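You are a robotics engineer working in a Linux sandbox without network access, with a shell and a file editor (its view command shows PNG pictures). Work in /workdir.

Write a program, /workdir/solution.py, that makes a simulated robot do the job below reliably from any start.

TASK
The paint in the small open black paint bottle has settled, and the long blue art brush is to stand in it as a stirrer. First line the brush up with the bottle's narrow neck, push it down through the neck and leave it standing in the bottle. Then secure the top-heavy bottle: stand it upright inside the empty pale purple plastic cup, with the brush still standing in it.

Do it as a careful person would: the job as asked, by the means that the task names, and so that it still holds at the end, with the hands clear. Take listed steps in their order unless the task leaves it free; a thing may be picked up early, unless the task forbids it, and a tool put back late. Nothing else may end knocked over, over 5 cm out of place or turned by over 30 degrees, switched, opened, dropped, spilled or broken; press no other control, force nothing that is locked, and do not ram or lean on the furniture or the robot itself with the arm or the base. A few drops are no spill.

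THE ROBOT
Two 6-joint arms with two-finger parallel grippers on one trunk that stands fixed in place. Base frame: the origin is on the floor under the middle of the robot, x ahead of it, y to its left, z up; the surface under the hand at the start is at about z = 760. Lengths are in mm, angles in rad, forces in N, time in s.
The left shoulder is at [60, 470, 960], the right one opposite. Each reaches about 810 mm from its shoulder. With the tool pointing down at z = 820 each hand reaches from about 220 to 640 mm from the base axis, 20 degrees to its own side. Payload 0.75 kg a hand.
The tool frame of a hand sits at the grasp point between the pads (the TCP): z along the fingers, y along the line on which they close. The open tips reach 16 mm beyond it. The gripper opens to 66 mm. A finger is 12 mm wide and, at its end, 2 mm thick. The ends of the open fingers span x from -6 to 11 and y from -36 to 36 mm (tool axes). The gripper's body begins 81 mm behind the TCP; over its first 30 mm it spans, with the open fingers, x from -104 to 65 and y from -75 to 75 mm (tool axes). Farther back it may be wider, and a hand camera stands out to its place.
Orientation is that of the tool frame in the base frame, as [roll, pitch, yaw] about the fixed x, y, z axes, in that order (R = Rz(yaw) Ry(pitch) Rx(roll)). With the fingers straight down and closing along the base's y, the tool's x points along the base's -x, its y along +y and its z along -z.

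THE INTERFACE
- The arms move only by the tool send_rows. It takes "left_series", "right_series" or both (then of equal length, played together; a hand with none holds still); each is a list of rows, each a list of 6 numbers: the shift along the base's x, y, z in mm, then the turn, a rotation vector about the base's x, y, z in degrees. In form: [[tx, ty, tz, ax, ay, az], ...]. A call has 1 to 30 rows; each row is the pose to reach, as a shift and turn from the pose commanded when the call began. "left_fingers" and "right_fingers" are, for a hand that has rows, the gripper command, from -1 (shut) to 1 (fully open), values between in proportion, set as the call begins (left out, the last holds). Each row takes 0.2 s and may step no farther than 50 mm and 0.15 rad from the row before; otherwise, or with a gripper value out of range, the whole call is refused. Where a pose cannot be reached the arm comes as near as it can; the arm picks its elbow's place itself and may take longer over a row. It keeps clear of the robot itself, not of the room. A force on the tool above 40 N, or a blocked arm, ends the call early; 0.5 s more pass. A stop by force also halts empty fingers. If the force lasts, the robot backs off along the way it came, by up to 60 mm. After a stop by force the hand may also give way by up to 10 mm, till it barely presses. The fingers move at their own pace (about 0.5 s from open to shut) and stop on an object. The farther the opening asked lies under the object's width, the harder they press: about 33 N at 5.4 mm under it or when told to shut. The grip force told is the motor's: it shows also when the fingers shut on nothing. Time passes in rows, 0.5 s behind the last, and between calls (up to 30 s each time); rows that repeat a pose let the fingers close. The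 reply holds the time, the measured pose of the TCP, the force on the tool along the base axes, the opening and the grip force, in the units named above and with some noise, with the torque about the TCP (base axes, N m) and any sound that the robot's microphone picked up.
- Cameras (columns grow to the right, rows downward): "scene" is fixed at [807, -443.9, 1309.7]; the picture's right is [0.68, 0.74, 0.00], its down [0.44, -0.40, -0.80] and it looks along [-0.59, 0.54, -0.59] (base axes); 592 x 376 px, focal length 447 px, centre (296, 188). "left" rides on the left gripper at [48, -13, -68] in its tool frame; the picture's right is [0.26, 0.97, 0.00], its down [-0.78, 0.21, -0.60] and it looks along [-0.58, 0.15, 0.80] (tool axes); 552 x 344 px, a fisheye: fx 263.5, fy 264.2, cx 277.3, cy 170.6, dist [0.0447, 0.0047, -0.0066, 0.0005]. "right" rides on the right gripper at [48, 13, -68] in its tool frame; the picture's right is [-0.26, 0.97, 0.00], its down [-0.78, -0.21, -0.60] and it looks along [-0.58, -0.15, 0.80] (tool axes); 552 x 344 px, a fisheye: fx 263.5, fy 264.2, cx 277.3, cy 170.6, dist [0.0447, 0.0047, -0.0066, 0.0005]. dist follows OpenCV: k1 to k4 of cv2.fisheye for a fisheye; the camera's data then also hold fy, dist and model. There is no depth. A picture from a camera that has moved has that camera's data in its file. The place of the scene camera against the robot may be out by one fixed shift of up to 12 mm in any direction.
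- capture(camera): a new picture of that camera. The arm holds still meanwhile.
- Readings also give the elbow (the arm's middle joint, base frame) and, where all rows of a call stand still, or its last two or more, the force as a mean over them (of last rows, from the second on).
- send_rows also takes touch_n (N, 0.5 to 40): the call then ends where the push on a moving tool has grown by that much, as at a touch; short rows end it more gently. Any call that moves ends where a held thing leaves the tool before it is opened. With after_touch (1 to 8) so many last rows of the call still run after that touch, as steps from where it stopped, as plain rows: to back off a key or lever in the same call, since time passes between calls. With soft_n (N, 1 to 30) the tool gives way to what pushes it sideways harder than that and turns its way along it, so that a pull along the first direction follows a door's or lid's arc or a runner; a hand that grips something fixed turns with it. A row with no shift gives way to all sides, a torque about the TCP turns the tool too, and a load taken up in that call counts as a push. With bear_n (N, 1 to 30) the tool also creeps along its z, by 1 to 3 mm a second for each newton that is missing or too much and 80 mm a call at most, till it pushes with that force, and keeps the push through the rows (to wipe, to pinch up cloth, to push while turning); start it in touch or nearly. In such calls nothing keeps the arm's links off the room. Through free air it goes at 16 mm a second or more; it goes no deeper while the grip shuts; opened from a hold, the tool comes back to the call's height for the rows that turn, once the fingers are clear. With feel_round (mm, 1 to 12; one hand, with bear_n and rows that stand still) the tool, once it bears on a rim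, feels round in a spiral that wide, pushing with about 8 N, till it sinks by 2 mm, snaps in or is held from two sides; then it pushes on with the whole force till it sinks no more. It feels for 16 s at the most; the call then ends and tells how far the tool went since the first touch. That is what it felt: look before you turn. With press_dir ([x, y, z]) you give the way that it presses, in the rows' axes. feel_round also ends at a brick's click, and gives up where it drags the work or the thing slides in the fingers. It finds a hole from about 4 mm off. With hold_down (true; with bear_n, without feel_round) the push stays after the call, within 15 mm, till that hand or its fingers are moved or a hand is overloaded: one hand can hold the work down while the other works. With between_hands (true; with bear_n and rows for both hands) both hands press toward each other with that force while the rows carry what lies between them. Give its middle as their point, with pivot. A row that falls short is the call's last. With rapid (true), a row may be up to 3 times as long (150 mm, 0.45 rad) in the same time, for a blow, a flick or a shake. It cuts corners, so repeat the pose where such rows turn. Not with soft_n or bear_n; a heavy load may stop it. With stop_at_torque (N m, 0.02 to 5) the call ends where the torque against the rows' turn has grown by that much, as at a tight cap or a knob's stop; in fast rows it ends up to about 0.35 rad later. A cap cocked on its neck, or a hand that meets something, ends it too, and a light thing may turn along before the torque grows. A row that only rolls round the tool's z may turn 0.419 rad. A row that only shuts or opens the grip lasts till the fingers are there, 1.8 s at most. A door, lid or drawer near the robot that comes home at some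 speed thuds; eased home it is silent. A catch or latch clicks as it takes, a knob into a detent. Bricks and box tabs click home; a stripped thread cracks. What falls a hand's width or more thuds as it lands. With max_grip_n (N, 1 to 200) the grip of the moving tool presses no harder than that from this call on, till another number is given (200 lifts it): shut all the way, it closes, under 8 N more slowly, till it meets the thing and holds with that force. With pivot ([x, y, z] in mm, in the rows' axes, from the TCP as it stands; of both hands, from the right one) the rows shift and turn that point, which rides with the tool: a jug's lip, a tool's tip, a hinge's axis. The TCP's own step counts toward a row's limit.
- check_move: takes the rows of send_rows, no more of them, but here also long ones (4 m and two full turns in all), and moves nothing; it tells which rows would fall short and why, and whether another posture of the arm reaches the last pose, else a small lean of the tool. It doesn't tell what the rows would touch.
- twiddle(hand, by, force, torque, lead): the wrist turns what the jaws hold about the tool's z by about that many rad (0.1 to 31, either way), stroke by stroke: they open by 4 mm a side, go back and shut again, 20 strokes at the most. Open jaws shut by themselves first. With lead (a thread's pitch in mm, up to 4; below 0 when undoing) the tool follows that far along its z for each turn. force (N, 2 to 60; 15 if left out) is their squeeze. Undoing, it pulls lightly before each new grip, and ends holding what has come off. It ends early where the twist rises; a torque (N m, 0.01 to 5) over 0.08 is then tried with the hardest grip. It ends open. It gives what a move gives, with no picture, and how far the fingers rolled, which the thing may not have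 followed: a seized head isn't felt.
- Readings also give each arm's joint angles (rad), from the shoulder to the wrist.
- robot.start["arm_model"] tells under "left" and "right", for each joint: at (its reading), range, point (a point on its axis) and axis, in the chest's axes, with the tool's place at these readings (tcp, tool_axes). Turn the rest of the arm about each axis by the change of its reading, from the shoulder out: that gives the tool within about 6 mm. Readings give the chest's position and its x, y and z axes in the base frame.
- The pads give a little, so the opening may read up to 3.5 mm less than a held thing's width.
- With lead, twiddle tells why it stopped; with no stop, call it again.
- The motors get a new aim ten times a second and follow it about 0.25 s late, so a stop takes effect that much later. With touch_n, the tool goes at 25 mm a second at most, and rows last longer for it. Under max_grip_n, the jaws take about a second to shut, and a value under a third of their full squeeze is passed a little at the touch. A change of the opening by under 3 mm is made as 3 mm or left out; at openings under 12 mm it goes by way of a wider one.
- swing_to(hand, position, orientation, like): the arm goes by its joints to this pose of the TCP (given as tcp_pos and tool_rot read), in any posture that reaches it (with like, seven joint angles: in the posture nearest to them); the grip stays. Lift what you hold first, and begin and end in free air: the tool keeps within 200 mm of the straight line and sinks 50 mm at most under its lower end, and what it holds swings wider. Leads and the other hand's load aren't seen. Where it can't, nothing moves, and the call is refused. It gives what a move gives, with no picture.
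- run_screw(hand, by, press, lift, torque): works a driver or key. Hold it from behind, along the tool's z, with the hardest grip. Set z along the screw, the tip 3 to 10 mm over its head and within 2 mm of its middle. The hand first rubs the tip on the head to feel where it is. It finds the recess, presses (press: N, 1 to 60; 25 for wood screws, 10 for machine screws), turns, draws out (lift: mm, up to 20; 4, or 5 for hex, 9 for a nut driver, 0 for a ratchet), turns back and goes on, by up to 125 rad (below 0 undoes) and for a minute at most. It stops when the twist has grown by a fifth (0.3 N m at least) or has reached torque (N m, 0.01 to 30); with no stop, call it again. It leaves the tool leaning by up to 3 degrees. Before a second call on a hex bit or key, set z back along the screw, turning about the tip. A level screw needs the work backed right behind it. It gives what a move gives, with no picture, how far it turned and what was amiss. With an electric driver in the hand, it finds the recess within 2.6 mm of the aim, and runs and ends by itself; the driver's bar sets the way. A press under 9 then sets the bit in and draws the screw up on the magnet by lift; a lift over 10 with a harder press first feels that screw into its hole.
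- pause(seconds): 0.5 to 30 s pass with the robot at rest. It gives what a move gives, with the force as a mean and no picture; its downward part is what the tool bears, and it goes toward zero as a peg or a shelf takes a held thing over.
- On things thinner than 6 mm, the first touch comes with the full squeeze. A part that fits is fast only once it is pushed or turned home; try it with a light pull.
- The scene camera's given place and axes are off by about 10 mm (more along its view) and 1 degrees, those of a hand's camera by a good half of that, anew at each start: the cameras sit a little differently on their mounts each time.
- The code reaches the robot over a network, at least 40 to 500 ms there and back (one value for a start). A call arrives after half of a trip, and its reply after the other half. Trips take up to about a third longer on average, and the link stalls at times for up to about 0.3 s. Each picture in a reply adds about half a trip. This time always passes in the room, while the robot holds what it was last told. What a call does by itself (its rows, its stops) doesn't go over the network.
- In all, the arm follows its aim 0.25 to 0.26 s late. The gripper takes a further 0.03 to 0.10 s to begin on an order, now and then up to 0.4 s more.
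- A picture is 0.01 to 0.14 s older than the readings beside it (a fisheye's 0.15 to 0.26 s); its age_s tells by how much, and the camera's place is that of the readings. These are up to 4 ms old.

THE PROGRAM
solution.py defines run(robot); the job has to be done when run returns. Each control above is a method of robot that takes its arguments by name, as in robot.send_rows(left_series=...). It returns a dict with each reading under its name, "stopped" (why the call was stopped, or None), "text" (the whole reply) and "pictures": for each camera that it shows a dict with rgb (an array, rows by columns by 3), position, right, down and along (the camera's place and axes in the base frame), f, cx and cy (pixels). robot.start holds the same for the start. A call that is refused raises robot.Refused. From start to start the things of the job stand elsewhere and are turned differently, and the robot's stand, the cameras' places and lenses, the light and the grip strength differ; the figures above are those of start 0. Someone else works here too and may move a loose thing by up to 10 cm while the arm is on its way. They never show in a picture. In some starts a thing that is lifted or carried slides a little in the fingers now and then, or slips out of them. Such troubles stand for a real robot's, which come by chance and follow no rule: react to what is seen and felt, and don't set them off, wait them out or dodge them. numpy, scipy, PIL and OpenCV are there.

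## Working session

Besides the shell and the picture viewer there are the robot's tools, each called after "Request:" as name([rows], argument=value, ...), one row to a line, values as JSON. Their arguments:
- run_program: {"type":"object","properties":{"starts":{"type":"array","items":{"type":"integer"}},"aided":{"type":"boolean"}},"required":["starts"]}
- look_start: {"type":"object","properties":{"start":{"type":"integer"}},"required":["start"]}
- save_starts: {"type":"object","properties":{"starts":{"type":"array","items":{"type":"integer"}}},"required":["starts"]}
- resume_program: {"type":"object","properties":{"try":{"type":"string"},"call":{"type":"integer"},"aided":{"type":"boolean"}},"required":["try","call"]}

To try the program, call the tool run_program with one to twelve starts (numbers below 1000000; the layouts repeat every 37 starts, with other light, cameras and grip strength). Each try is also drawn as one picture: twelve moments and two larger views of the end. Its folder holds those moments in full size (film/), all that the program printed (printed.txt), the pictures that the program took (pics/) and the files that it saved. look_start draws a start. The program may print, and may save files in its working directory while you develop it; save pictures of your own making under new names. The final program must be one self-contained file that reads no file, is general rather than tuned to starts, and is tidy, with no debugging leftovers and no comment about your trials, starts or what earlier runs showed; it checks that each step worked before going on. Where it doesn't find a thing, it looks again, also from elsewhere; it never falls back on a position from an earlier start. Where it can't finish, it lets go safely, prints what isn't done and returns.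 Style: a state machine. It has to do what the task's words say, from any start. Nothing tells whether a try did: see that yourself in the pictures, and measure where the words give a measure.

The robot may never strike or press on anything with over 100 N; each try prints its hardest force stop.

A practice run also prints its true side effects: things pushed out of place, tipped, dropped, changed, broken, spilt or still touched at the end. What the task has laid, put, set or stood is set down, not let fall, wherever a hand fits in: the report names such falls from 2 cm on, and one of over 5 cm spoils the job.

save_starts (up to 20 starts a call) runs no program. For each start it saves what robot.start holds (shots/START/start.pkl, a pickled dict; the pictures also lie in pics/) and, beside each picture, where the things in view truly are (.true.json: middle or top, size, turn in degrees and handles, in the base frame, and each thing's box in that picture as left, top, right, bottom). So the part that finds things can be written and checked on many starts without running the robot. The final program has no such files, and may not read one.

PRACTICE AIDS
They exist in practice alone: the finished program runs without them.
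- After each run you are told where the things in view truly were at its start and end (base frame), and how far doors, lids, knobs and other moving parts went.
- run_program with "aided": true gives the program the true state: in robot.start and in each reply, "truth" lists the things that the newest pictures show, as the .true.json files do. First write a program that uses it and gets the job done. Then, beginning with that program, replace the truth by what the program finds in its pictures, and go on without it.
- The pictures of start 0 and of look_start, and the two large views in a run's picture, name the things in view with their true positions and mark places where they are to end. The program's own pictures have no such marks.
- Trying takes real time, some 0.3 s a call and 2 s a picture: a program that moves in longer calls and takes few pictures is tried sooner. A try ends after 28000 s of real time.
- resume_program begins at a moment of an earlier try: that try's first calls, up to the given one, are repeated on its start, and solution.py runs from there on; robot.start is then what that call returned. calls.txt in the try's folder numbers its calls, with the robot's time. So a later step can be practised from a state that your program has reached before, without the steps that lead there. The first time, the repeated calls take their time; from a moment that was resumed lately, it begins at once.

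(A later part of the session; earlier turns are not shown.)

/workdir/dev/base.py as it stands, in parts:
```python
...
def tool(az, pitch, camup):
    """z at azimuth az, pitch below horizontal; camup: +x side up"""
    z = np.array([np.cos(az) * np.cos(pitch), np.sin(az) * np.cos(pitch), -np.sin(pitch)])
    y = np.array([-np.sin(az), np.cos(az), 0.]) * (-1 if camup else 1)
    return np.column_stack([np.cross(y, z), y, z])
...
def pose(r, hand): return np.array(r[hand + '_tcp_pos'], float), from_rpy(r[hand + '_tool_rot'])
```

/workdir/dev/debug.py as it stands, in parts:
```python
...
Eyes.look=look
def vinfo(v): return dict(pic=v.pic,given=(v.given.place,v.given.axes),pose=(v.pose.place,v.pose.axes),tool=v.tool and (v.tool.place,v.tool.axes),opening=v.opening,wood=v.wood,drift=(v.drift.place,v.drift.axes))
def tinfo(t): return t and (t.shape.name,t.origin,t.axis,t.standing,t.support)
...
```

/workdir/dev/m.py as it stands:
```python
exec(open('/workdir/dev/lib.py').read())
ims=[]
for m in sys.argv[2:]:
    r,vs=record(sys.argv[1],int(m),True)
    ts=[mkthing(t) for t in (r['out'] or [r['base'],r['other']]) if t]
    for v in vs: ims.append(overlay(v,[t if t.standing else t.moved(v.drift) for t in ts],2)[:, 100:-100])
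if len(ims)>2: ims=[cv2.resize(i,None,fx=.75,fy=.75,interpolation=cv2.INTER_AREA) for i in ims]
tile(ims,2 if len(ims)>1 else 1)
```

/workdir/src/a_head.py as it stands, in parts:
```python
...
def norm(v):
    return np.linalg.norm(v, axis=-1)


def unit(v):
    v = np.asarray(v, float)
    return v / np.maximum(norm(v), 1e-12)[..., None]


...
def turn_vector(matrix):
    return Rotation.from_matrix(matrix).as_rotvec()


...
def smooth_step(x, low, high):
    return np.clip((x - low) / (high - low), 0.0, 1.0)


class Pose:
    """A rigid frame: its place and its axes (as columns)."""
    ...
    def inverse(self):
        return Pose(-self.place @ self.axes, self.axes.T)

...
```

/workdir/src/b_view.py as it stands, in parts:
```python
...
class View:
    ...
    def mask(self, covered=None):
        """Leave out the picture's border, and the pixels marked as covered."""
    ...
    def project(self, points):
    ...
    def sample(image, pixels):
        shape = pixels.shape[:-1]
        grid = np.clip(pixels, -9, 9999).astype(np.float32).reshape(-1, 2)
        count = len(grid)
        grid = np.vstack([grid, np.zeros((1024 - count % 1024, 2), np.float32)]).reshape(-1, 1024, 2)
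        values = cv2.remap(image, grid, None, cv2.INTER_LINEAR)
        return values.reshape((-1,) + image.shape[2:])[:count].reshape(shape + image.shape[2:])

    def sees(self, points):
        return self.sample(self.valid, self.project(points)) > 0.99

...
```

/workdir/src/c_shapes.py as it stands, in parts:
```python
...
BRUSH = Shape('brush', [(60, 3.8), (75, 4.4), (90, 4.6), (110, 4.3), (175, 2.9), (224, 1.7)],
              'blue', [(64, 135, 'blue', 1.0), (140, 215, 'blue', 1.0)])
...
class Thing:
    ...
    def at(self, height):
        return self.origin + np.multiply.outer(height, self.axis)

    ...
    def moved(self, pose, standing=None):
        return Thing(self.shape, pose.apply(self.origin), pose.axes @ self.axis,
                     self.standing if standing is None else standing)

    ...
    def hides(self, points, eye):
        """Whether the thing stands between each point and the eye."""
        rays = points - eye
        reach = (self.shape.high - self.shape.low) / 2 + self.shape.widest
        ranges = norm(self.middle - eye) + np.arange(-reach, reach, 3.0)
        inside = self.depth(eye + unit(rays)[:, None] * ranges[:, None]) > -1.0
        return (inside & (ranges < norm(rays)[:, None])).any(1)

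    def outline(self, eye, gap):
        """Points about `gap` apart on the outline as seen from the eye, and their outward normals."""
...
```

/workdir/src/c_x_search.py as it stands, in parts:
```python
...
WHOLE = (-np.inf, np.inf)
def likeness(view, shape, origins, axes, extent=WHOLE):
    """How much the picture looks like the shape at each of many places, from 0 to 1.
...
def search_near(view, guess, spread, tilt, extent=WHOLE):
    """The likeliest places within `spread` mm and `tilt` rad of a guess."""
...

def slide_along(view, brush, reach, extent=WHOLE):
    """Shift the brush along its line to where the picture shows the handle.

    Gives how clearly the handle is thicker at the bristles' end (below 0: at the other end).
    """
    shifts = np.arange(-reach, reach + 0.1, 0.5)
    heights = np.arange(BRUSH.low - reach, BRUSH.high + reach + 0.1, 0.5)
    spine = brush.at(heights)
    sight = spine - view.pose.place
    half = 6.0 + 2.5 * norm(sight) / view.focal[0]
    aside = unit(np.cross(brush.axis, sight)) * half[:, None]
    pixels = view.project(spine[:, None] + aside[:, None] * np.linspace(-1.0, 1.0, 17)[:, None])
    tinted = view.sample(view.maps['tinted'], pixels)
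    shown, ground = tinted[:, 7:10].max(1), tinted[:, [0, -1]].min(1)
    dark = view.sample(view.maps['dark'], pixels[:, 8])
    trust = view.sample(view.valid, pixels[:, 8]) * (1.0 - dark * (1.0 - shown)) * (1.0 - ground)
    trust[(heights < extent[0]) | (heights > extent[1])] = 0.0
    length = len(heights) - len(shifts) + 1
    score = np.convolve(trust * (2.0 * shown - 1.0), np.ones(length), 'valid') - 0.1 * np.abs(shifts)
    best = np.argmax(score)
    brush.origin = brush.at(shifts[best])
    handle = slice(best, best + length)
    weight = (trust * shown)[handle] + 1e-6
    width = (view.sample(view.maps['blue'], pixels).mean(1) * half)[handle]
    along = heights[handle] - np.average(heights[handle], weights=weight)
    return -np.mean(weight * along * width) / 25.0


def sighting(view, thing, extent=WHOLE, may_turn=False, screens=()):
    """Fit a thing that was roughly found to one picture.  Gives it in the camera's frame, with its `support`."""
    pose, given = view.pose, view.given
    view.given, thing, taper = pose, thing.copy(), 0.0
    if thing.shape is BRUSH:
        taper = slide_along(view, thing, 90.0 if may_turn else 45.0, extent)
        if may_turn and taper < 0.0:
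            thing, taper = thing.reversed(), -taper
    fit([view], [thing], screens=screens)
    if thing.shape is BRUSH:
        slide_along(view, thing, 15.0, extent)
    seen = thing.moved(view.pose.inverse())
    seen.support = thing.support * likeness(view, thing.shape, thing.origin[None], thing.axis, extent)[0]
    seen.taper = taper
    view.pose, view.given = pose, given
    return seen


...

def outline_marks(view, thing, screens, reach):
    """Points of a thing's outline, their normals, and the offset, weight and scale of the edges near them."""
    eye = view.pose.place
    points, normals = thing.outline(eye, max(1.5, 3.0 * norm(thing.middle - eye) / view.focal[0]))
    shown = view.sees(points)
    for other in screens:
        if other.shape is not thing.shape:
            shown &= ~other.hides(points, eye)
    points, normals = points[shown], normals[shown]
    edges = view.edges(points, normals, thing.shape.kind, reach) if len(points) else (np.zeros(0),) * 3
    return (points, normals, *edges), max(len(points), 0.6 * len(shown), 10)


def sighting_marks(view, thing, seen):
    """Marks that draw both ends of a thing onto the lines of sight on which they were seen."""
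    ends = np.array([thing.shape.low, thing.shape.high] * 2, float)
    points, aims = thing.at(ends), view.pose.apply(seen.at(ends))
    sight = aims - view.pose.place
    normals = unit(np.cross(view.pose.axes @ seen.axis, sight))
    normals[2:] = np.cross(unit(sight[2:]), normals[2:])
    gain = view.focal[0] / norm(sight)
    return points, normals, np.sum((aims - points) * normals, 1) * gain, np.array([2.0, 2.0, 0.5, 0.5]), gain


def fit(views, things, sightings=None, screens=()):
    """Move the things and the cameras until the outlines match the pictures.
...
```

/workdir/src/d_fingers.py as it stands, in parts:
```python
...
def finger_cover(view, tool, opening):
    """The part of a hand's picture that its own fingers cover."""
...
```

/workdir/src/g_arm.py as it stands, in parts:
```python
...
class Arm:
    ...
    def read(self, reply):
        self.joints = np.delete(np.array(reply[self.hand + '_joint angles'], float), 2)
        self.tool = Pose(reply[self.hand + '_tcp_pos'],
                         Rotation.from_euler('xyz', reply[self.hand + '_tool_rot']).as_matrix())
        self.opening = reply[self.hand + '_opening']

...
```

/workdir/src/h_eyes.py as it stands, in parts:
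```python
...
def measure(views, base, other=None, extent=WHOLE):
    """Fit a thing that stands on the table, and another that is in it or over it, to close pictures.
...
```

View /workdir/dev/g.png

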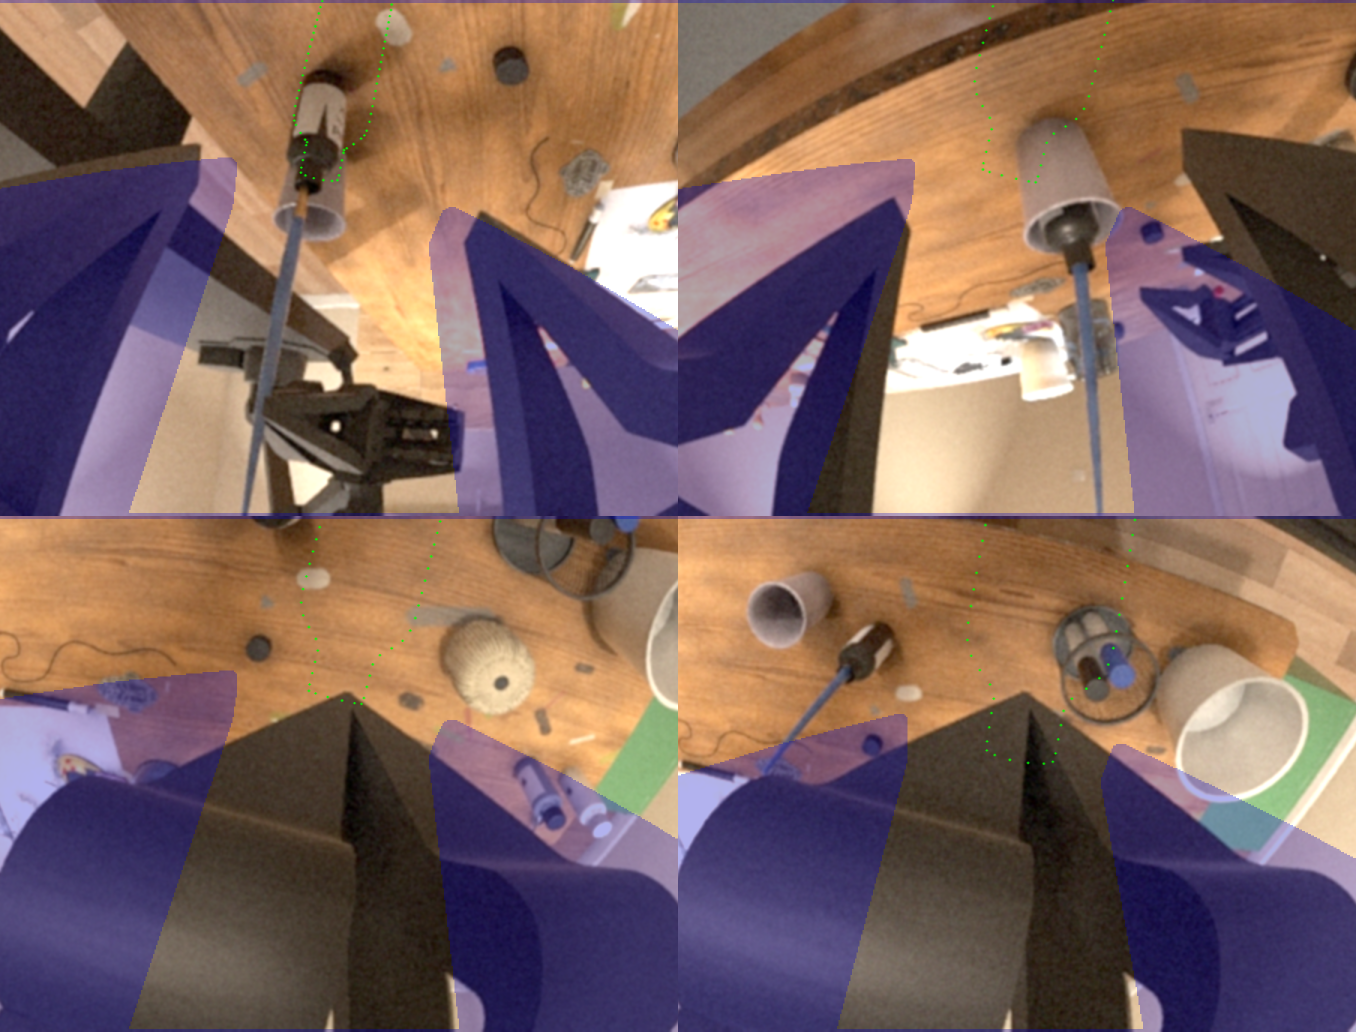

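```bash
cd /workdir && ls runs/023_start16/pics/*.png | wc -l; grep -c capture runs/023_start16/calls.txt; ls runs/023_start16/pics/*.png | head -20 | xargs -n1 basename | tr '\n' ' '; echo; ls runs/023_start16/pics/*.png | tail -5| xargs -n1 basename | tr '\n' ' '; cat runs/023_start16/pics/$(ls runs/023_start16/pics | grep json | grep -v true | sed -n 8p); grep -n capture runs/023_start16/calls.txt | head -5; du -sh runs
```

```text
260
257
000_left.png 000_right.png 000_scene.png 007_right.png 009_right.png 014_right.png 016_right.png 023_left.png 025_left.png 030_left.png 032_left.png 036_scene.png 041_right.png 044_right.png 048_right.png 078_left.png 083_left.png 087_left.png 091_left.png 1001_right.png 
975_left.png 981_left.png 984_left.png 987_left.png 991_left.png {"position": [292.7, 97.7, 1140.3], "right": [-0.2532, 0.9674, -0.0101], "down": [0.772, 0.2083, 0.6005], "along": [0.583, 0.1442, -0.7995], "f": 263.5, "cx": 277.3, "cy": 170.6, "fy": 264.2, "dist": [0.0447, 0.0047, -0.0066, 0.0005], "model": "fisheye", "age_s": 0.218}6:6 6.9 s capture
8:8 8.9 s capture
12:12 13.6 s capture
14:14 15.6 s capture
20:20 22.7 s capture
4.6G	runs
```

```bash
cd /workdir && python - <<'E'
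import re
s=open('dev/lib.py').read()
s=s.replace("sorted(glob.glob(f'{run}/pics/*.png'))","sorted(glob.glob(f'{run}/pics/*.png'),key=lambda x:int(x.split('/')[-1].split('_')[0]))")
s=s.replace("v.pivot=v.tool.place; v.slack=(10.,.06);","v.pivot=i.get('pivot',v.tool.place); v.slack=i.get('slack',(10.,.06));")
open('dev/lib.py','w').write(s)
s=open('dev/debug.py').read()
s=s.replace("def vinfo(v): return dict(pic=v.pic,","def vinfo(v): return dict(pic=v.pic,pivot=v.pivot,slack=v.slack,")
open('dev/debug.py','w').write(s)
E
df -h /workdir | tail -1; python dev/m.py 023_start16 7 8 11 17
```

```text
/dev/vda        252G  6.1G   76G   8% /
```

View /workdir/dev/g.png

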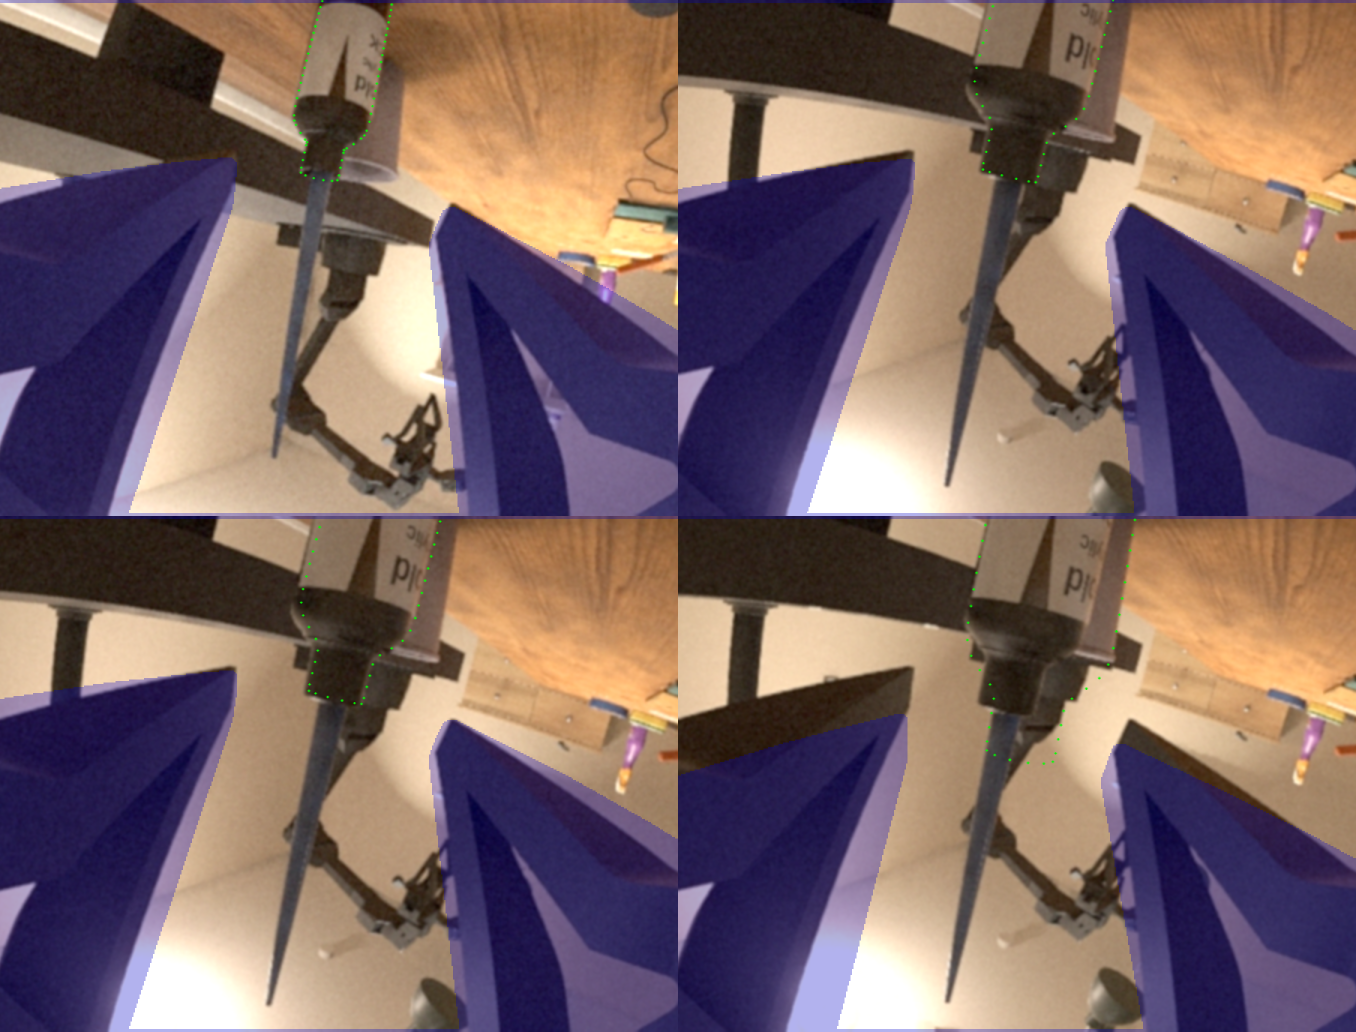

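```bash
cd /workdir && cat > dev/t30.py <<'E'
exec(open('/workdir/dev/lib.py').read())
for m in map(int,sys.argv[2:]):
    r,vs=record(sys.argv[1],m); v=vs[0]; v.slack=(5.,.03); guess=mkthing(r['base'])
    heights = np.arange(-60.0, 300.0, 2.0); heights = heights[v.sees(guess.at(heights))]; extent=heights[0],heights[-1]
    print(m,'extent',extent)
    for rough in [guess,*search_near(v,guess,45.,.12,extent),*search_near(v,guess,12.,.06,extent)]:
        l0=likeness(v,guess.shape,rough.origin[None],rough.axis,extent)[0]
        s=sighting(v,rough,extent); t=s.moved(v.pose); l=likeness(v,guess.shape,t.origin[None],t.axis,extent)[0]
        print('  rough',rough.middle-guess.middle,round(l0,2),'-> ',t.middle-guess.middle,'like %.2f edge %.2f sup %.2f'%(l,s.support/max(l,1e-6),s.support))
E
python dev/t30.py 023_start16 8 11 14 17 20
```

```text
8 extent (np.float64(42.0), np.float64(246.0))
  rough [0. 0. 0.] 0.33 ->  [-3.09 -1.54  1.08] like 0.35 edge 0.65 sup 0.23
  rough [12.14  1.68 15.4 ] 0.61 ->  [12.95  9.37 11.77] like 0.42 edge 0.30 sup 0.12
  rough [-39.99  10.82   1.69] 0.35 ->  [-26.81  24.95  -1.04] like 0.15 edge 0.13 sup 0.02
  rough [-4.92  3.43  0.  ] 0.46 ->  [-4.02  1.81  0.49] like 0.49 edge 0.38 sup 0.18
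11 extent (np.float64(40.0), np.float64(244.0))
  rough [0. 0. 0.] 0.36 ->  [-2.6  -0.54  1.22] like 0.32 edge 0.76 sup 0.25
  rough [ 4.86 -8.86 14.28] 0.58 ->  [ 9.28  2.55 11.51] like 0.41 edge 0.21 sup 0.09
  rough [-30.78  18.76   5.71] 0.34 ->  [-47.77   3.13   5.07] like 0.31 edge 0.21 sup 0.06
  rough [6.8  9.98 3.88] 0.51 ->  [2.47 6.42 3.25] like 0.36 edge 0.39 sup 0.14
14 extent (np.float64(42.0), np.float64(246.0))
  rough [0. 0. 0.] 0.35 ->  [-3.84 -1.68  1.62] like 0.35 edge 0.73 sup 0.25
  rough [ 7.25  5.22 15.35] 0.62 ->  [10.5   8.85 15.11] like 0.62 edge 0.26 sup 0.16
  rough [-37.57   8.96   1.76] 0.34 ->  [-51.72  -0.81   2.14] like 0.29 edge 0.31 sup 0.09
  rough [ 5.82 -7.4   8.56] 0.55 ->  [14.95 18.69  5.9 ] like 0.59 edge 0.42 sup 0.25
17 extent (np.float64(40.0), np.float64(244.0))
  rough [0. 0. 0.] 0.37 ->  [-1.71  0.35  3.15] like 0.35 edge 0.78 sup 0.27
  rough [ 7.79  6.12 12.35] 0.62 ->  [14.58 16.18 10.91] like 0.67 edge 0.31 sup 0.21
  rough [-11.83 -22.71  39.23] 0.59 ->  [-18.68 -36.35  35.57] like 0.54 edge 0.37 sup 0.20
  rough [ 7.79  6.12 12.35] 0.62 ->  [14.58 16.18 10.91] like 0.67 edge 0.31 sup 0.21
20 extent (np.float64(42.0), np.float64(248.0))
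  rough [0. 0. 0.] 0.36 ->  [-2.28 -0.21  2.15] like 0.34 edge 0.72 sup 0.25
  rough [ 7.24  5.29 15.34] 0.58 ->  [ 3.87  2.53 16.55] like 0.45 edge 0.22 sup 0.10
  rough [-37.62   8.73   1.78] 0.35 ->  [-49.35   1.32   4.77] like 0.30 edge 0.26 sup 0.08
  rough [ 7.24  5.29 15.34] 0.59 ->  [16.22 20.33 12.82] like 0.68 edge 0.48 sup 0.33
```

```bash
cd /workdir && grep -n -E '^==|  M[0-9]+|!!|brush_pick|press_down' runs/023_start14/debug.txt | sed -E 's/ +/ /g' | cut -c1-190 | head -50; python dev/m.py 023_start14 0 1 2 3
```

```text
1:== survey call None t 0.0
20:== pick_brush call 31 t 38.5
21: [31] brush_pick 93 left [170.0, 0.42, -1.0, 0.15] 
24: M0 [35] brush [ 543.7 -140.9 764.7] sup 0.99 hand err [-0.4 0.7 10.6] [ 1.4 1. -0.1]
26: M1 [38] brush [ 545.9 -160.5 764.7] sup 0.60 hand err [-0. 0.1 -0.7] [-1.7 -0.7 0. ]
28: M2 [41] brush [ 535.4 -138.3 764.7] sup 0.86 hand err [ 0.1 -0.1 -10.9] [-0.6 -0.4 -0. ]
29:!! Setback the brush has moved
30:== recover call 41 t 54.7
34:== survey call 45 t 63.0
57:== pick_brush call 88 t 119.4
58: [88] brush_pick 93 left [170.0, 0.42, -1.0, 0.15] 
61: M3 [92] brush [ 536.2 -118.7 764.7] sup 0.99 hand err [-0.2 0.1 -2.9] [ 1.6 0.6 -0.1]
63: M4 [95] brush [ 548.9 -160.7 764.7] sup 0.86 hand err [-0.1 0.3 10. ] [-3. -1. -0.]
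64:!! Setback the brush has moved
65:== recover call 95 t 132.8
69:== survey call 99 t 139.9
98:== pick_brush call 154 t 211.0
99: [154] brush_pick 100 left [170.0, 0.42, -1.0, 0.15] 
102: M5 [158] brush [ 534.2 -113.2 764.7] sup 0.99 hand err [-0.2 0. -2.8] [ 2.4 1. -0.1]
104: M6 [161] brush [ 542. -139.6 764.7] sup 0.96 hand err [-0.1 0.2 8.7] [-1.4 -0.4 0. ]
105:!! Setback the brush has moved
106:== recover call 161 t 224.5
110:== survey call 165 t 231.7
139:== pick_brush call 220 t 302.6
140: [220] brush_pick 99 left [170.0, 0.42, -1.0, 0.15] 
143: M7 [224] brush [ 534.5 -113. 764.7] sup 0.96 hand err [-0.2 -0. -3.6] [ 2.1 0.8 -0.1]
145: M8 [227] brush [ 539.1 -132.7 764.7] sup 0.91 hand err [-0. 0.1 6.3] [-1. -0.3 0. ]
146:!! Setback the brush has moved
147:== recover call 227 t 315.5
151:== survey call 231 t 322.6
180:== pick_brush call 286 t 393.4
181: [286] brush_pick 100 left [170.0, 0.42, -1.0, 0.15] 
184: M9 [290] brush [ 534.5 -114.1 764.7] sup 1.00 hand err [-0.2 0. -0.4] [ 2.7 1.2 -0.1]
186: M10 [293] brush [ 538. -129. 764.7] sup 0.95 hand err [-0. 0.1 5.3] [-0.5 -0.1 0. ]
188: M11 [296] brush [ 546.5 -153.5 764.7] sup 0.72 hand err [-0.1 0.2 1.5] [-1.6 -0.7 0. ]
189:!! Setback the brush has moved
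190:== recover call 296 t 409.5
194:== survey call 300 t 417.6
223:== pick_brush call 355 t 488.7
224: [355] brush_pick 104 left [170.0, 0.42, -1.0, 0.15] 
228: M12 [360] brush [ 519.1 -119.1 764.7] sup 0.99 hand err [0.2 0.1 2.1] [0.5 0.3 0. ]
230: M13 [363] brush [ 532.7 -151. 764.7] sup 0.87 hand err [-0.1 0.2 8.4] [-2.7 -1. -0. ]
231:!! Setback the brush has moved
232:== recover call 363 t 505.1
236:== survey call 367 t 512.4
266:== pick_brush call 423 t 586.8
267: [423] brush_pick 100 left [156.0, 0.42, 1.0, 0.15] 
270: M14 [427] brush [ 525.9 -126.6 764.7] sup 0.91 hand err [-0.1 0.3 -2.4] [-0.4 -0.3 -0. ]
272: M15 [430] brush [ 527.8 -115.9 764.7] sup 0.80 hand err [ 0. -0.1 4.2] [ 2. 0.9 -0. ]
274: M16 [433] brush [ 528. -114.9 764.7] sup 0.97 hand err [-0. -0. -0.4] [-0.1 -0.1 0. ]
```

View /workdir/dev/g.png

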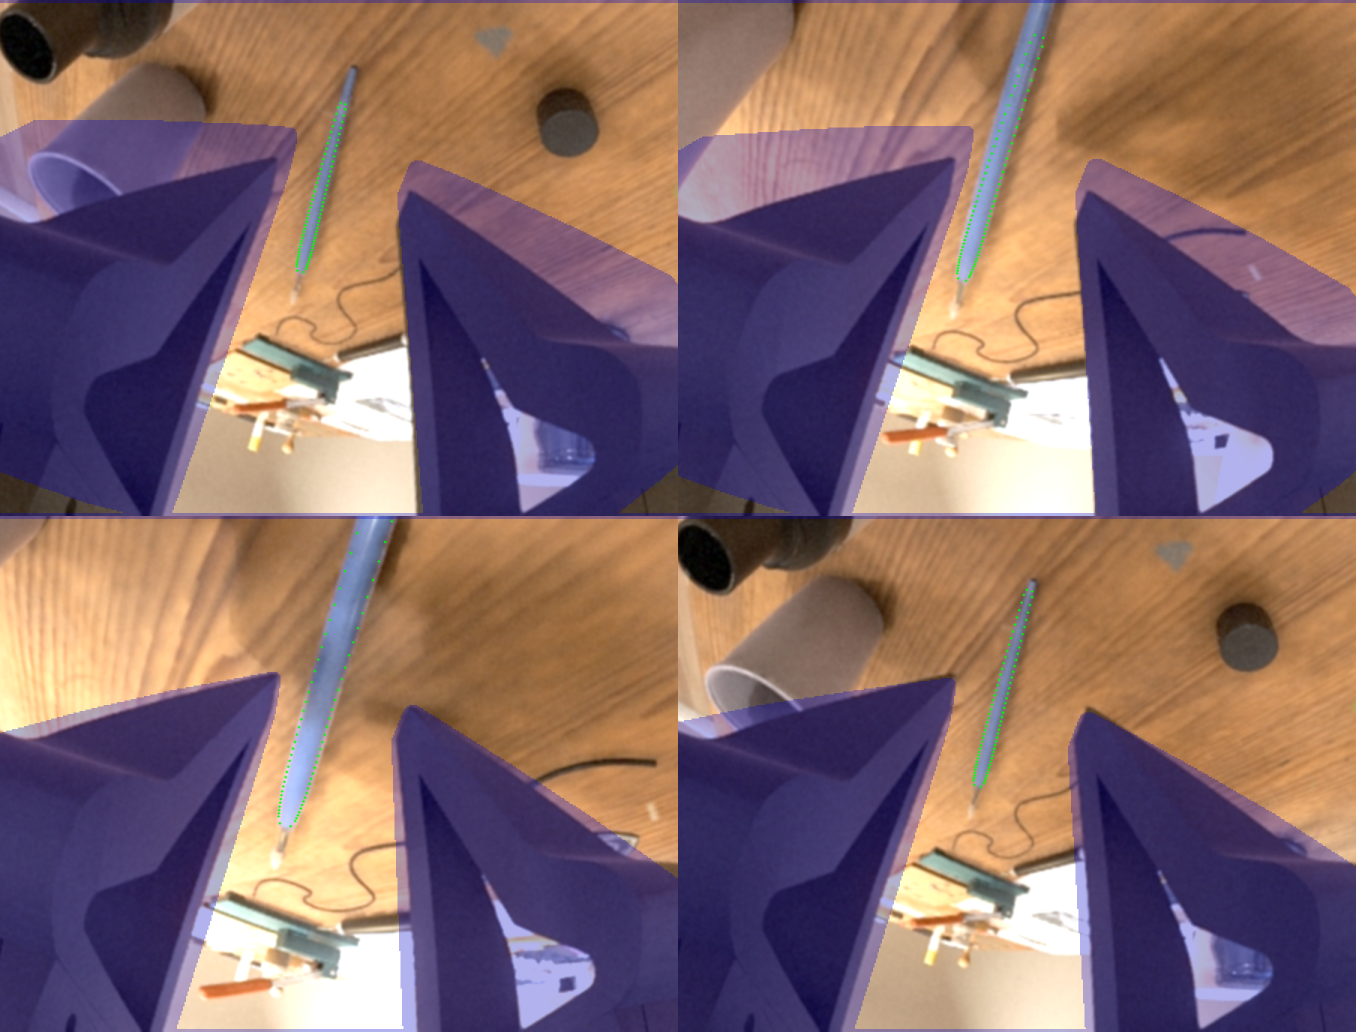

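```bash
cd /workdir && ls runs | tr '\n' ' '; for d in runs/02[123]*; do echo "# $d"; sed -n '/== pick_brush/,/== line_up/p' $d/debug.txt | grep -E 'brush_pick|  M[0-9]+|press_down|!!' | sed -E 's/ +/ /g' | cut -c1-130 | tail -6; done
```

```text
003_start5 004_start5 005_start0 005_start1 005_start2 006_start25 007_start4 008_start4 008_start7 009_start4 010_start4 011_start4 012_start5 013_start5 014_start5 015_start25 015_start3 016_start25 017_start25 018_start12 018_start2 018_start3 019_start0 019_start12 019_start14 019_start3 020_start0 021_start0 022_start0 022_start10 022_start14 022_start20 022_start21 022_start30 023_start0 023_start14 023_start16 023_start26 # runs/021_start0
# runs/022_start0
# runs/022_start10
# runs/022_start14
# runs/022_start20
# runs/022_start21
# runs/022_start30
# runs/023_start0
 [31] brush_pick 101 right [143.0, 0.0, 1.0, -0.15] 
 M0 [35] brush [ 498.3 -238.4 764.7] sup 0.99 hand err [-0.2 0.1 9.4] [-0. -0.5 -0.1]
 M1 [38] brush [ 498.9 -235.4 764.7] sup 1.00 hand err [-0. -0. -2.6] [0.5 0.3 0. ]
 M2 [41] brush [ 496.2 -230.8 764.7] sup 0.87 hand err [ 0. -0. 0.5] [1.4 0.6 0. ]
 [43] press_down 7.6 
 [47] press_down 6.1 
# runs/023_start14
 [423] brush_pick 100 left [156.0, 0.42, 1.0, 0.15] 
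 M14 [427] brush [ 525.9 -126.6 764.7] sup 0.91 hand err [-0.1 0.3 -2.4] [-0.4 -0.3 -0. ]
 M15 [430] brush [ 527.8 -115.9 764.7] sup 0.80 hand err [ 0. -0.1 4.2] [ 2. 0.9 -0. ]
 M16 [433] brush [ 528. -114.9 764.7] sup 0.97 hand err [-0. -0. -0.4] [-0.1 -0.1 0. ]
 [435] press_down 6.4 
 [440] press_down 5.3 
# runs/023_start16
 [31] brush_pick 26 right [170.0, 0.0, 1.0, 0.0] 
 M0 [35] brush [ 391.3 -339. 764.7] sup 0.94 hand err [0.3 0.6 3.6] [-2.4 0.9 -0.2]
 M1 [38] brush [ 398.2 -330.1 764.7] sup 1.00 hand err [-0. -0.1 -2.9] [ 1.1 -0.4 -0. ]
 M2 [41] brush [ 400.5 -324.6 764.7] sup 0.91 hand err [-0. -0. 2.1] [ 1.1 -0.4 0. ]
 [45] press_down 2.3 
 [50] press_down 2.2 
# runs/023_start26
 [161] brush_pick 117 right [143.0, 0.0, -1.0, 0.15] 
 M6 [166] brush [408.9 -77.8 764.7] sup 0.96 hand err [ 0.3 -1. 12.1] [2.3 1. 0.1]
 M7 [169] brush [412.9 -96.5 764.7] sup 0.91 hand err [-0. 0.1 -4. ] [3.4 2.3 0. ]
 M8 [172] brush [413.9 -91.6 764.7] sup 0.94 hand err [ 0. -0. -9.6] [4. 2.6 0. ]
 [176] press_down -1.3 
 [183] press_down -2.6 sed: can't read runs/021_start0/debug.txt: No such file or directory
```

```bash
cd /workdir && for d in runs/01[5-9]* runs/022*; do echo "# $d $(ls $d/log.pkl 2>/dev/null| wc -l) $(grep -c '  M[0-9]' $d/debug.txt)"; done; python - <<'E'
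exec(open('/workdir/dev/lib.py').read())
ims=[]
for run,ms in (('023_start0',(0,1,2)),('023_start16',(0,1,2)),('023_start26',(6,7,8))):
    for m in ms:
        r,vs=record(run,m,True); ts=[mkthing(t) for t in r['out']]
        ims.append(overlay(vs[0],ts,2)[:, 380:-330])
tile(ims,5)
E
```

```text
# runs/015_start25 1 4
# runs/015_start3 1 2
# runs/016_start25 1 11
# runs/017_start25 1 3
# runs/018_start12 1 2
# runs/018_start2 1 18
# runs/018_start3 1 22
# runs/019_start0 1 19
# runs/019_start12 1 14
# runs/019_start14 1 0
# runs/019_start3 1 13
# runs/022_start0 1 0
# runs/022_start10 1 0
# runs/022_start14 1 0
# runs/022_start20 1 0
# runs/022_start21 1 0
# runs/022_start30 1 0
```

View /workdir/dev/g.png

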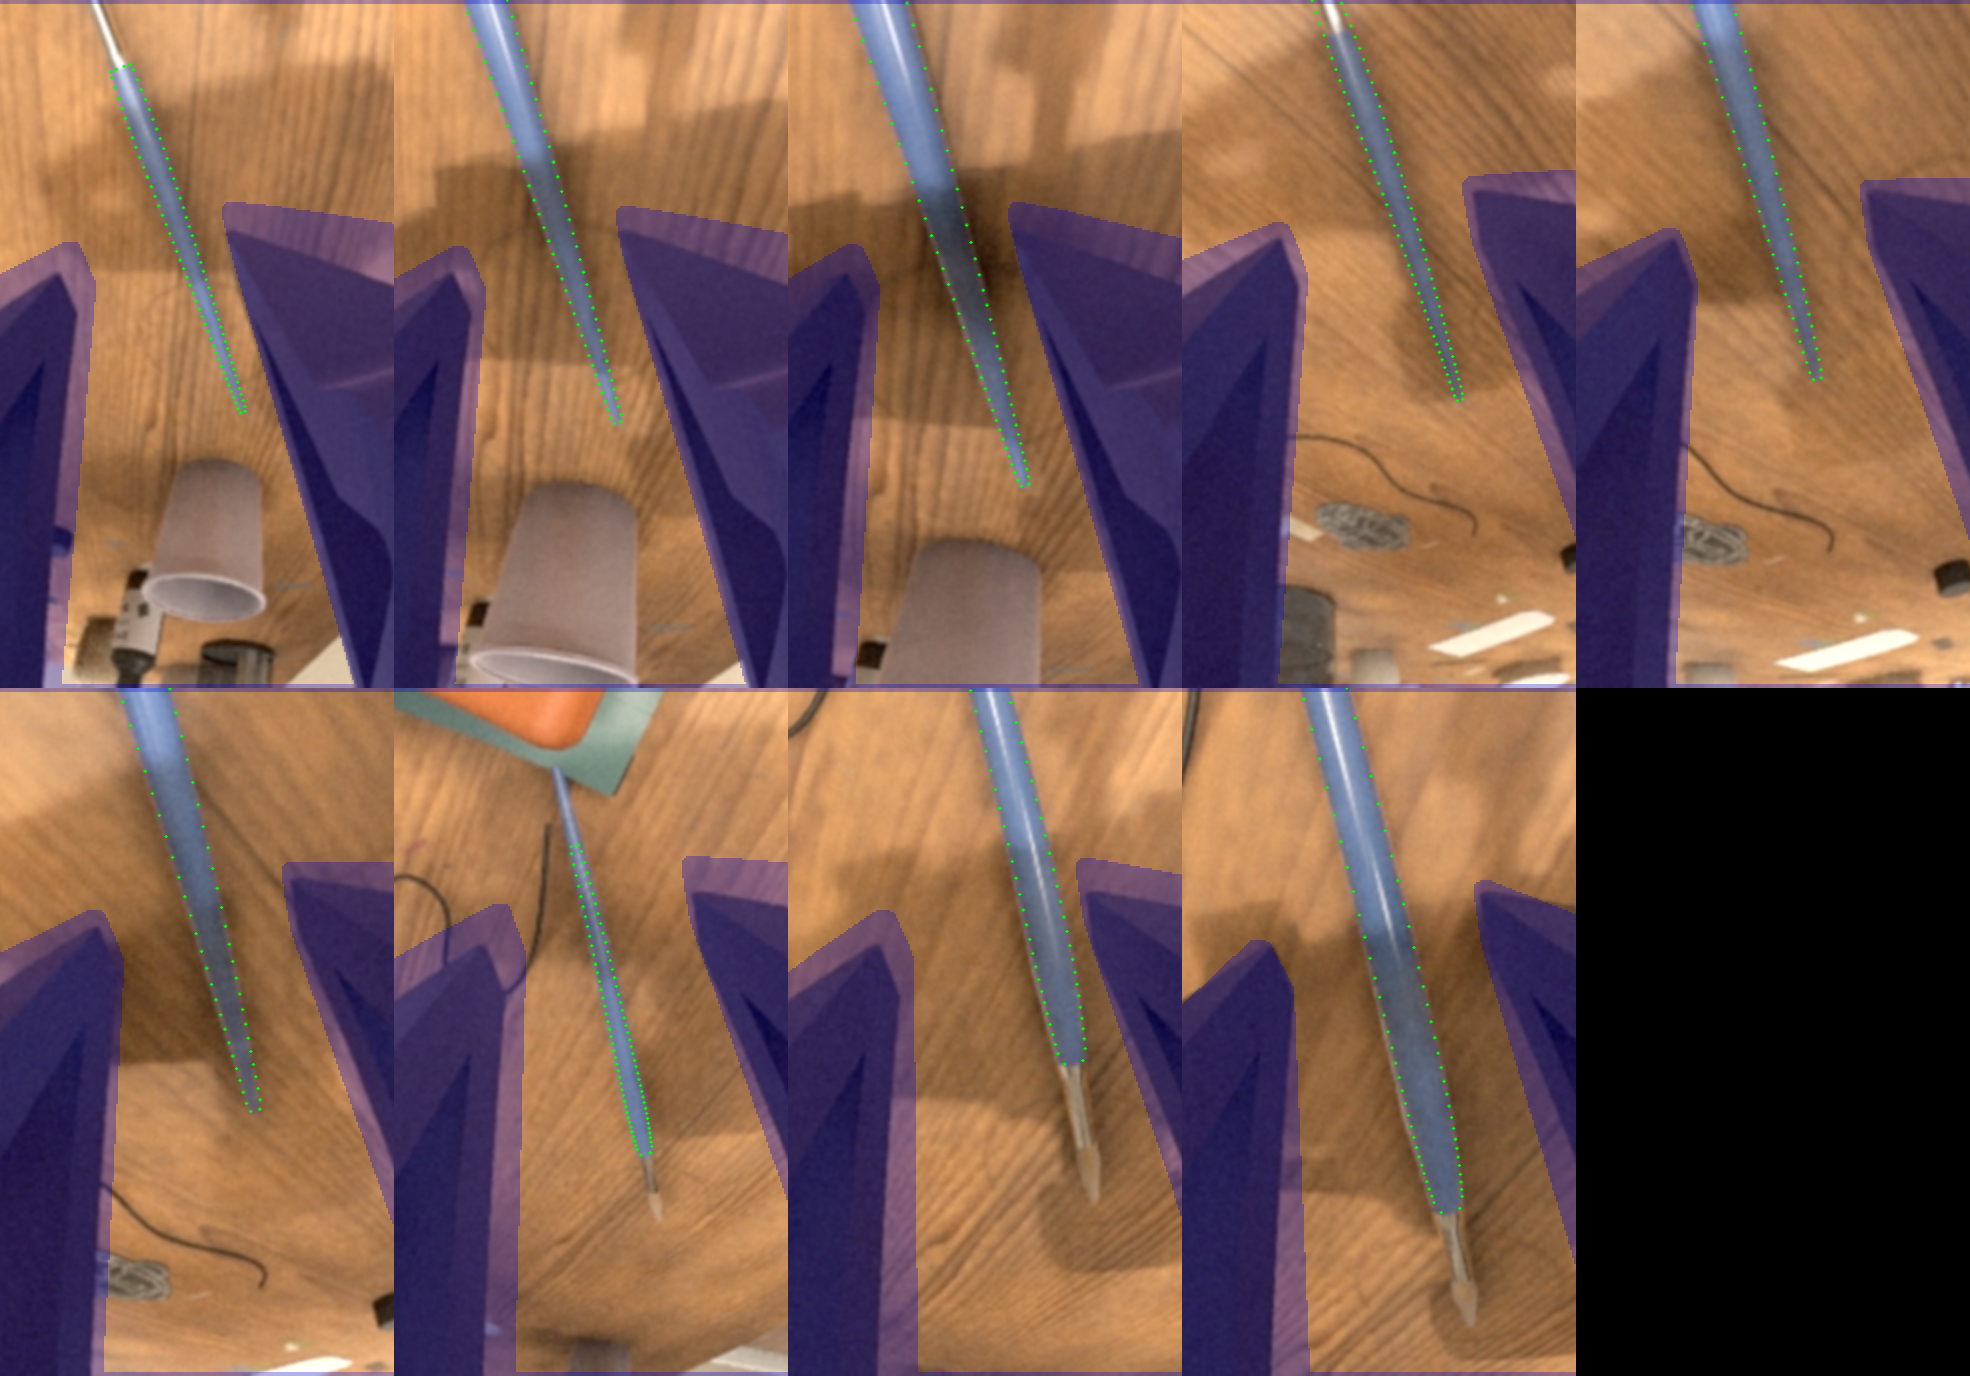

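```bash
cd /workdir && git init -q 2>/dev/null; printf 'runs\nshots\npics\nstart0\n__pycache__\ndev/*.png\ndev/*.pkl\n' > .gitignore; git add -A >/dev/null 2>&1; git -c user.name=a -c user.email=a@b commit -qm "state at context 5" ; python - <<'E'
s=open('src/c_x_search.py').read()
old=s[s.index("def slide_along("):s.index("def sighting(")]
new='''def handle_along(view, brush, heights):
    """At heights on a brush's line: whether the picture shows the handle (1), something else (-1) or
    nothing to tell by (0); and how wide the handle is there."""
    spine = brush.at(heights)
    sight = spine - view.pose.place
    half = 6.0 + 2.5 * norm(sight) / view.focal[0]
    aside = unit(np.cross(brush.axis, sight)) * half[:, None]
    pixels = view.project(spine[:, None] + aside[:, None] * np.linspace(-1.0, 1.0, 17)[:, None])
    tinted = view.sample(view.maps['tinted'], pixels)
    shown, ground = tinted[:, 7:10].max(1), tinted[:, [0, -1]].min(1)
    dark = view.sample(view.maps['dark'], pixels[:, 8])
    trust = view.sample(view.valid, pixels[:, 8]) * (1.0 - dark * (1.0 - shown)) * (1.0 - ground)
    return trust * (2.0 * shown - 1.0), view.sample(view.maps['blue'], pixels).mean(1) * half


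def slide_along(view, brush, reach, extent=WHOLE):
    """Shift the brush along its line to where the picture shows the handle.

    Gives how clearly the handle is thicker at the bristles' end (below 0: at the other end).
    """
    shifts = np.arange(-reach, reach + 0.1, 0.5)
    heights = np.arange(BRUSH.low - reach, BRUSH.high + reach + 0.1, 0.5)
    shown, width = handle_along(view, brush, heights)
    shown[(heights < extent[0]) | (heights > extent[1])] = 0.0
    length = len(heights) - len(shifts) + 1
    best = np.argmax(np.convolve(shown, np.ones(length), 'valid') - 0.1 * np.abs(shifts))
    brush.origin = brush.at(shifts[best])
    handle = slice(best, best + length)
    weight = np.maximum(shown[handle], 1e-6)
    along = heights[handle] - np.average(heights[handle], weights=weight)
    return -np.mean(weight * along * width[handle]) / 25.0


'''
s=s.replace(old,new)
old=s[s.index("def outline_marks("):s.index("def sighting_marks(")]
new='''def end_marks(view, brush):
    """Marks that draw each end of the handle to where the picture clearly shows it."""
    steps, marks = np.arange(-45.0, 45.1, 0.5), []
    for end, way in ((BRUSH.low, -1.0), (BRUSH.high, 1.0)):
        shown = handle_along(view, brush, end + way * steps)[0]
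        k = np.clip(np.argmax(np.cumsum(shown) - 0.2 * np.abs(steps)), 20, len(steps) - 21)
        clear = min(shown[k - 20:k - 2].mean(), -shown[k + 3:k + 15].mean())
        point = brush.at(end)
        sight = brush.at(end + way * steps[k]) - view.pose.place
        normal = way * unit(np.cross(sight, np.cross(brush.axis, sight)))
        gain = 0.3 * view.focal[0] / norm(sight)
        marks.append((point, normal, way * steps[k] * (brush.axis @ normal) * gain, 40.0 * smooth_step(clear, 0.4, 0.8), gain))
    return [np.array(column) for column in zip(*marks)]


def outline_marks(view, thing, screens, reach):
    """Points of a thing's outline, their normals, and the offset, weight and scale of the edges near them."""
    eye = view.pose.place
    points, normals = thing.outline(eye, max(1.5, 3.0 * norm(thing.middle - eye) / view.focal[0]))
    shown = view.sees(points)
    for other in screens:
        if other.shape is not thing.shape:
            shown &= ~other.hides(points, eye)
    points, normals = points[shown], normals[shown]
    edges = view.edges(points, normals, thing.shape.kind, reach) if len(points) else (np.zeros(0),) * 3
    marks = points, normals, *edges
    if thing.shape is BRUSH:
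        marks = [np.concatenate(pair) for pair in zip(marks, end_marks(view, thing))]
    return marks, max(len(points), 0.6 * len(shown), 10)


'''
s=s.replace(old,new)
s=s.replace('''    fit([view], [thing], screens=screens)
    if thing.shape is BRUSH:
        slide_along(view, thing, 15.0, extent)
''','''    fit([view], [thing], screens=screens)
''')
open('src/c_x_search.py','w').write(s)
E
cat > dev/t31.py <<'E'
# replay brush approaches: estimate of the brush in the frame of the readings per look
exec(open('/workdir/dev/lib.py').read())
ims=[]
for run,ms in (('023_start0',(0,1,2)),('023_start16',(0,1,2)),('023_start26',(6,7,8)),('023_start14',(0,1,2)),('023_start14',(9,10,11)),('023_start14',(14,15,16))):
    err=None; print(run)
    for m in ms:
        r,vs=record(run,m); v=vs[0]
        if err is None: mount=v.tool.inverse()@v.given; th=mkthing(r['base'])
        else:
            v.given=v.pose=v.tool@mount; v.mask(finger_cover(v,v.tool,r['views'][0]['opening']))
            v.pivot,v.slack=v.tool.place+err.place,(5.,.03); v.given=v.pose=Pose(v.pivot,err.axes@v.tool.axes)@mount
        f,=measure([v],th); truly=v.pose@mount.inverse(); err=Pose(truly.place-v.tool.place,truly.axes@v.tool.axes.T)
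        inr=f.moved(v.tool@truly.inverse()); old=mkthing(r['out'][0]).moved(v.tool@(Pose(*r['views'][0]['pose'])@mount.inverse()).inverse())
        print('  ',f.middle-th.middle,'sup %.2f'%f.support,'err',err.place[2].round(1),np.degrees(turn_vector(err.axes)),'h150 in readings',inr.at(150.),' old',old.at(150.)); th=f
        ims.append(overlay(v,[f],2)[:, 380:-330])
tile(ims[:12],6)
E
python dev/t31.py
```

```text
023_start0
   [ 7.13 -5.33  0.  ] sup 0.97 err 8.4 [-0.92 -0.81 -0.13] h150 in readings [ 435.07 -102.12  757.33]  old [ 435.54 -101.73  755.34]
   [-0.47  8.45  0.  ] sup 0.98 err 8.2 [ 0.17 -0.3  -0.13] h150 in readings [436.01 -95.54 756.48]  old [437.26 -99.2  757.76]
   [-4.47 13.52 -0.  ] sup 0.85 err 11.0 [ 2.65  0.76 -0.13] h150 in readings [432.32 -83.2  752.72]  old [436.   -94.57 757.12]
023_start16
   [-2.36 -5.1   0.  ] sup 0.98 err 8.5 [ 0.37 -0.17 -0.16] h150 in readings [ 450.15 -181.52  755.74]  old [ 444.79 -194.64  762.95]
   [4.97 3.84 0.  ] sup 0.98 err 8.0 [ 1.01 -0.4  -0.16] h150 in readings [ 455.2  -178.05  756.69]  old [ 450.63 -188.85  763.78]
   [ 2.81  6.42 -0.  ] sup 0.93 err 10.1 [ 1.74 -0.67 -0.16] h150 in readings [ 458.04 -171.64  754.71]  old [ 452.79 -184.52  761.83]
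023_start26
   [ 7.2  -1.15  0.01] sup 0.88 err -0.3 [-3.32 -2.37  0.06] h150 in readings [ 510.43 -231.58  768.59]  old [ 496.52 -204.57  748.58]
   [-10.7   10.38  -0.  ] sup 0.72 err 6.5 [0.2  0.2  0.07] h150 in readings [ 503.84 -227.22  758.42]  old [ 501.26 -224.06  760.31]
   [-8.46 11.5   0.01] sup 0.90 err -0.2 [7.81 5.27 0.1 ] h150 in readings [ 496.74 -218.29  766.43]  old [ 497.22 -219.6   768.24]
023_start14
   [ 1.25 10.59 -0.  ] sup 0.89 err -2.1 [ 6.7   2.91 -0.11] h150 in readings [475.35  24.12 777.69]  old [486.6   -6.42 757.47]
   [ 12.93 -47.78  -0.01] sup 0.78 err 10.9 [ 2.51  1.48 -0.14] h150 in readings [485.19 -15.92 756.26]  old [489.65 -22.26 754.39]
   [-0.37 -0.46  0.01] sup 0.63 err 5.6 [ 1.09  0.8  -0.13] h150 in readings [483.84 -14.48 759.47]  old [477.92  -0.26 765.49]
023_start14
   [ 5.34  4.97 -0.  ] sup 0.97 err 5.1 [ 6.19  2.92 -0.13] h150 in readings [476.94  19.76 770.51]  old [477.17  19.1  769.95]
   [ 22.52 -63.16  -0.01] sup 0.70 err 19.9 [ 1.66  1.34 -0.17] h150 in readings [496.46 -35.45 748.4 ]  old [479.92   6.26 762.31]
   [ 1.92 -2.78  0.01] sup 0.39 err 15.9 [ 2.09  1.46 -0.16] h150 in readings [497.67 -37.45 752.18]  old [488.03 -16.29 759.08]
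023_start14
   [  2.84 -11.78  -0.  ] sup 0.89 err -4.0 [-0.7  -0.43 -0.03] h150 in readings [469.44  13.43 768.89]  old [469.27  12.85 767.2 ]
   [-0.71  9.64 -0.  ] sup 0.77 err 0.6 [ 0.94  0.33 -0.04] h150 in readings [469.63  21.08 764.47]  old [469.71  20.25 763.51]
   [-0.51  2.37  0.  ] sup 0.97 err 3.0 [ 1.15  0.44 -0.04] h150 in readings [468.98  23.9  762.12]  old [470.03  22.46 763.83]bash: git: command not found
```

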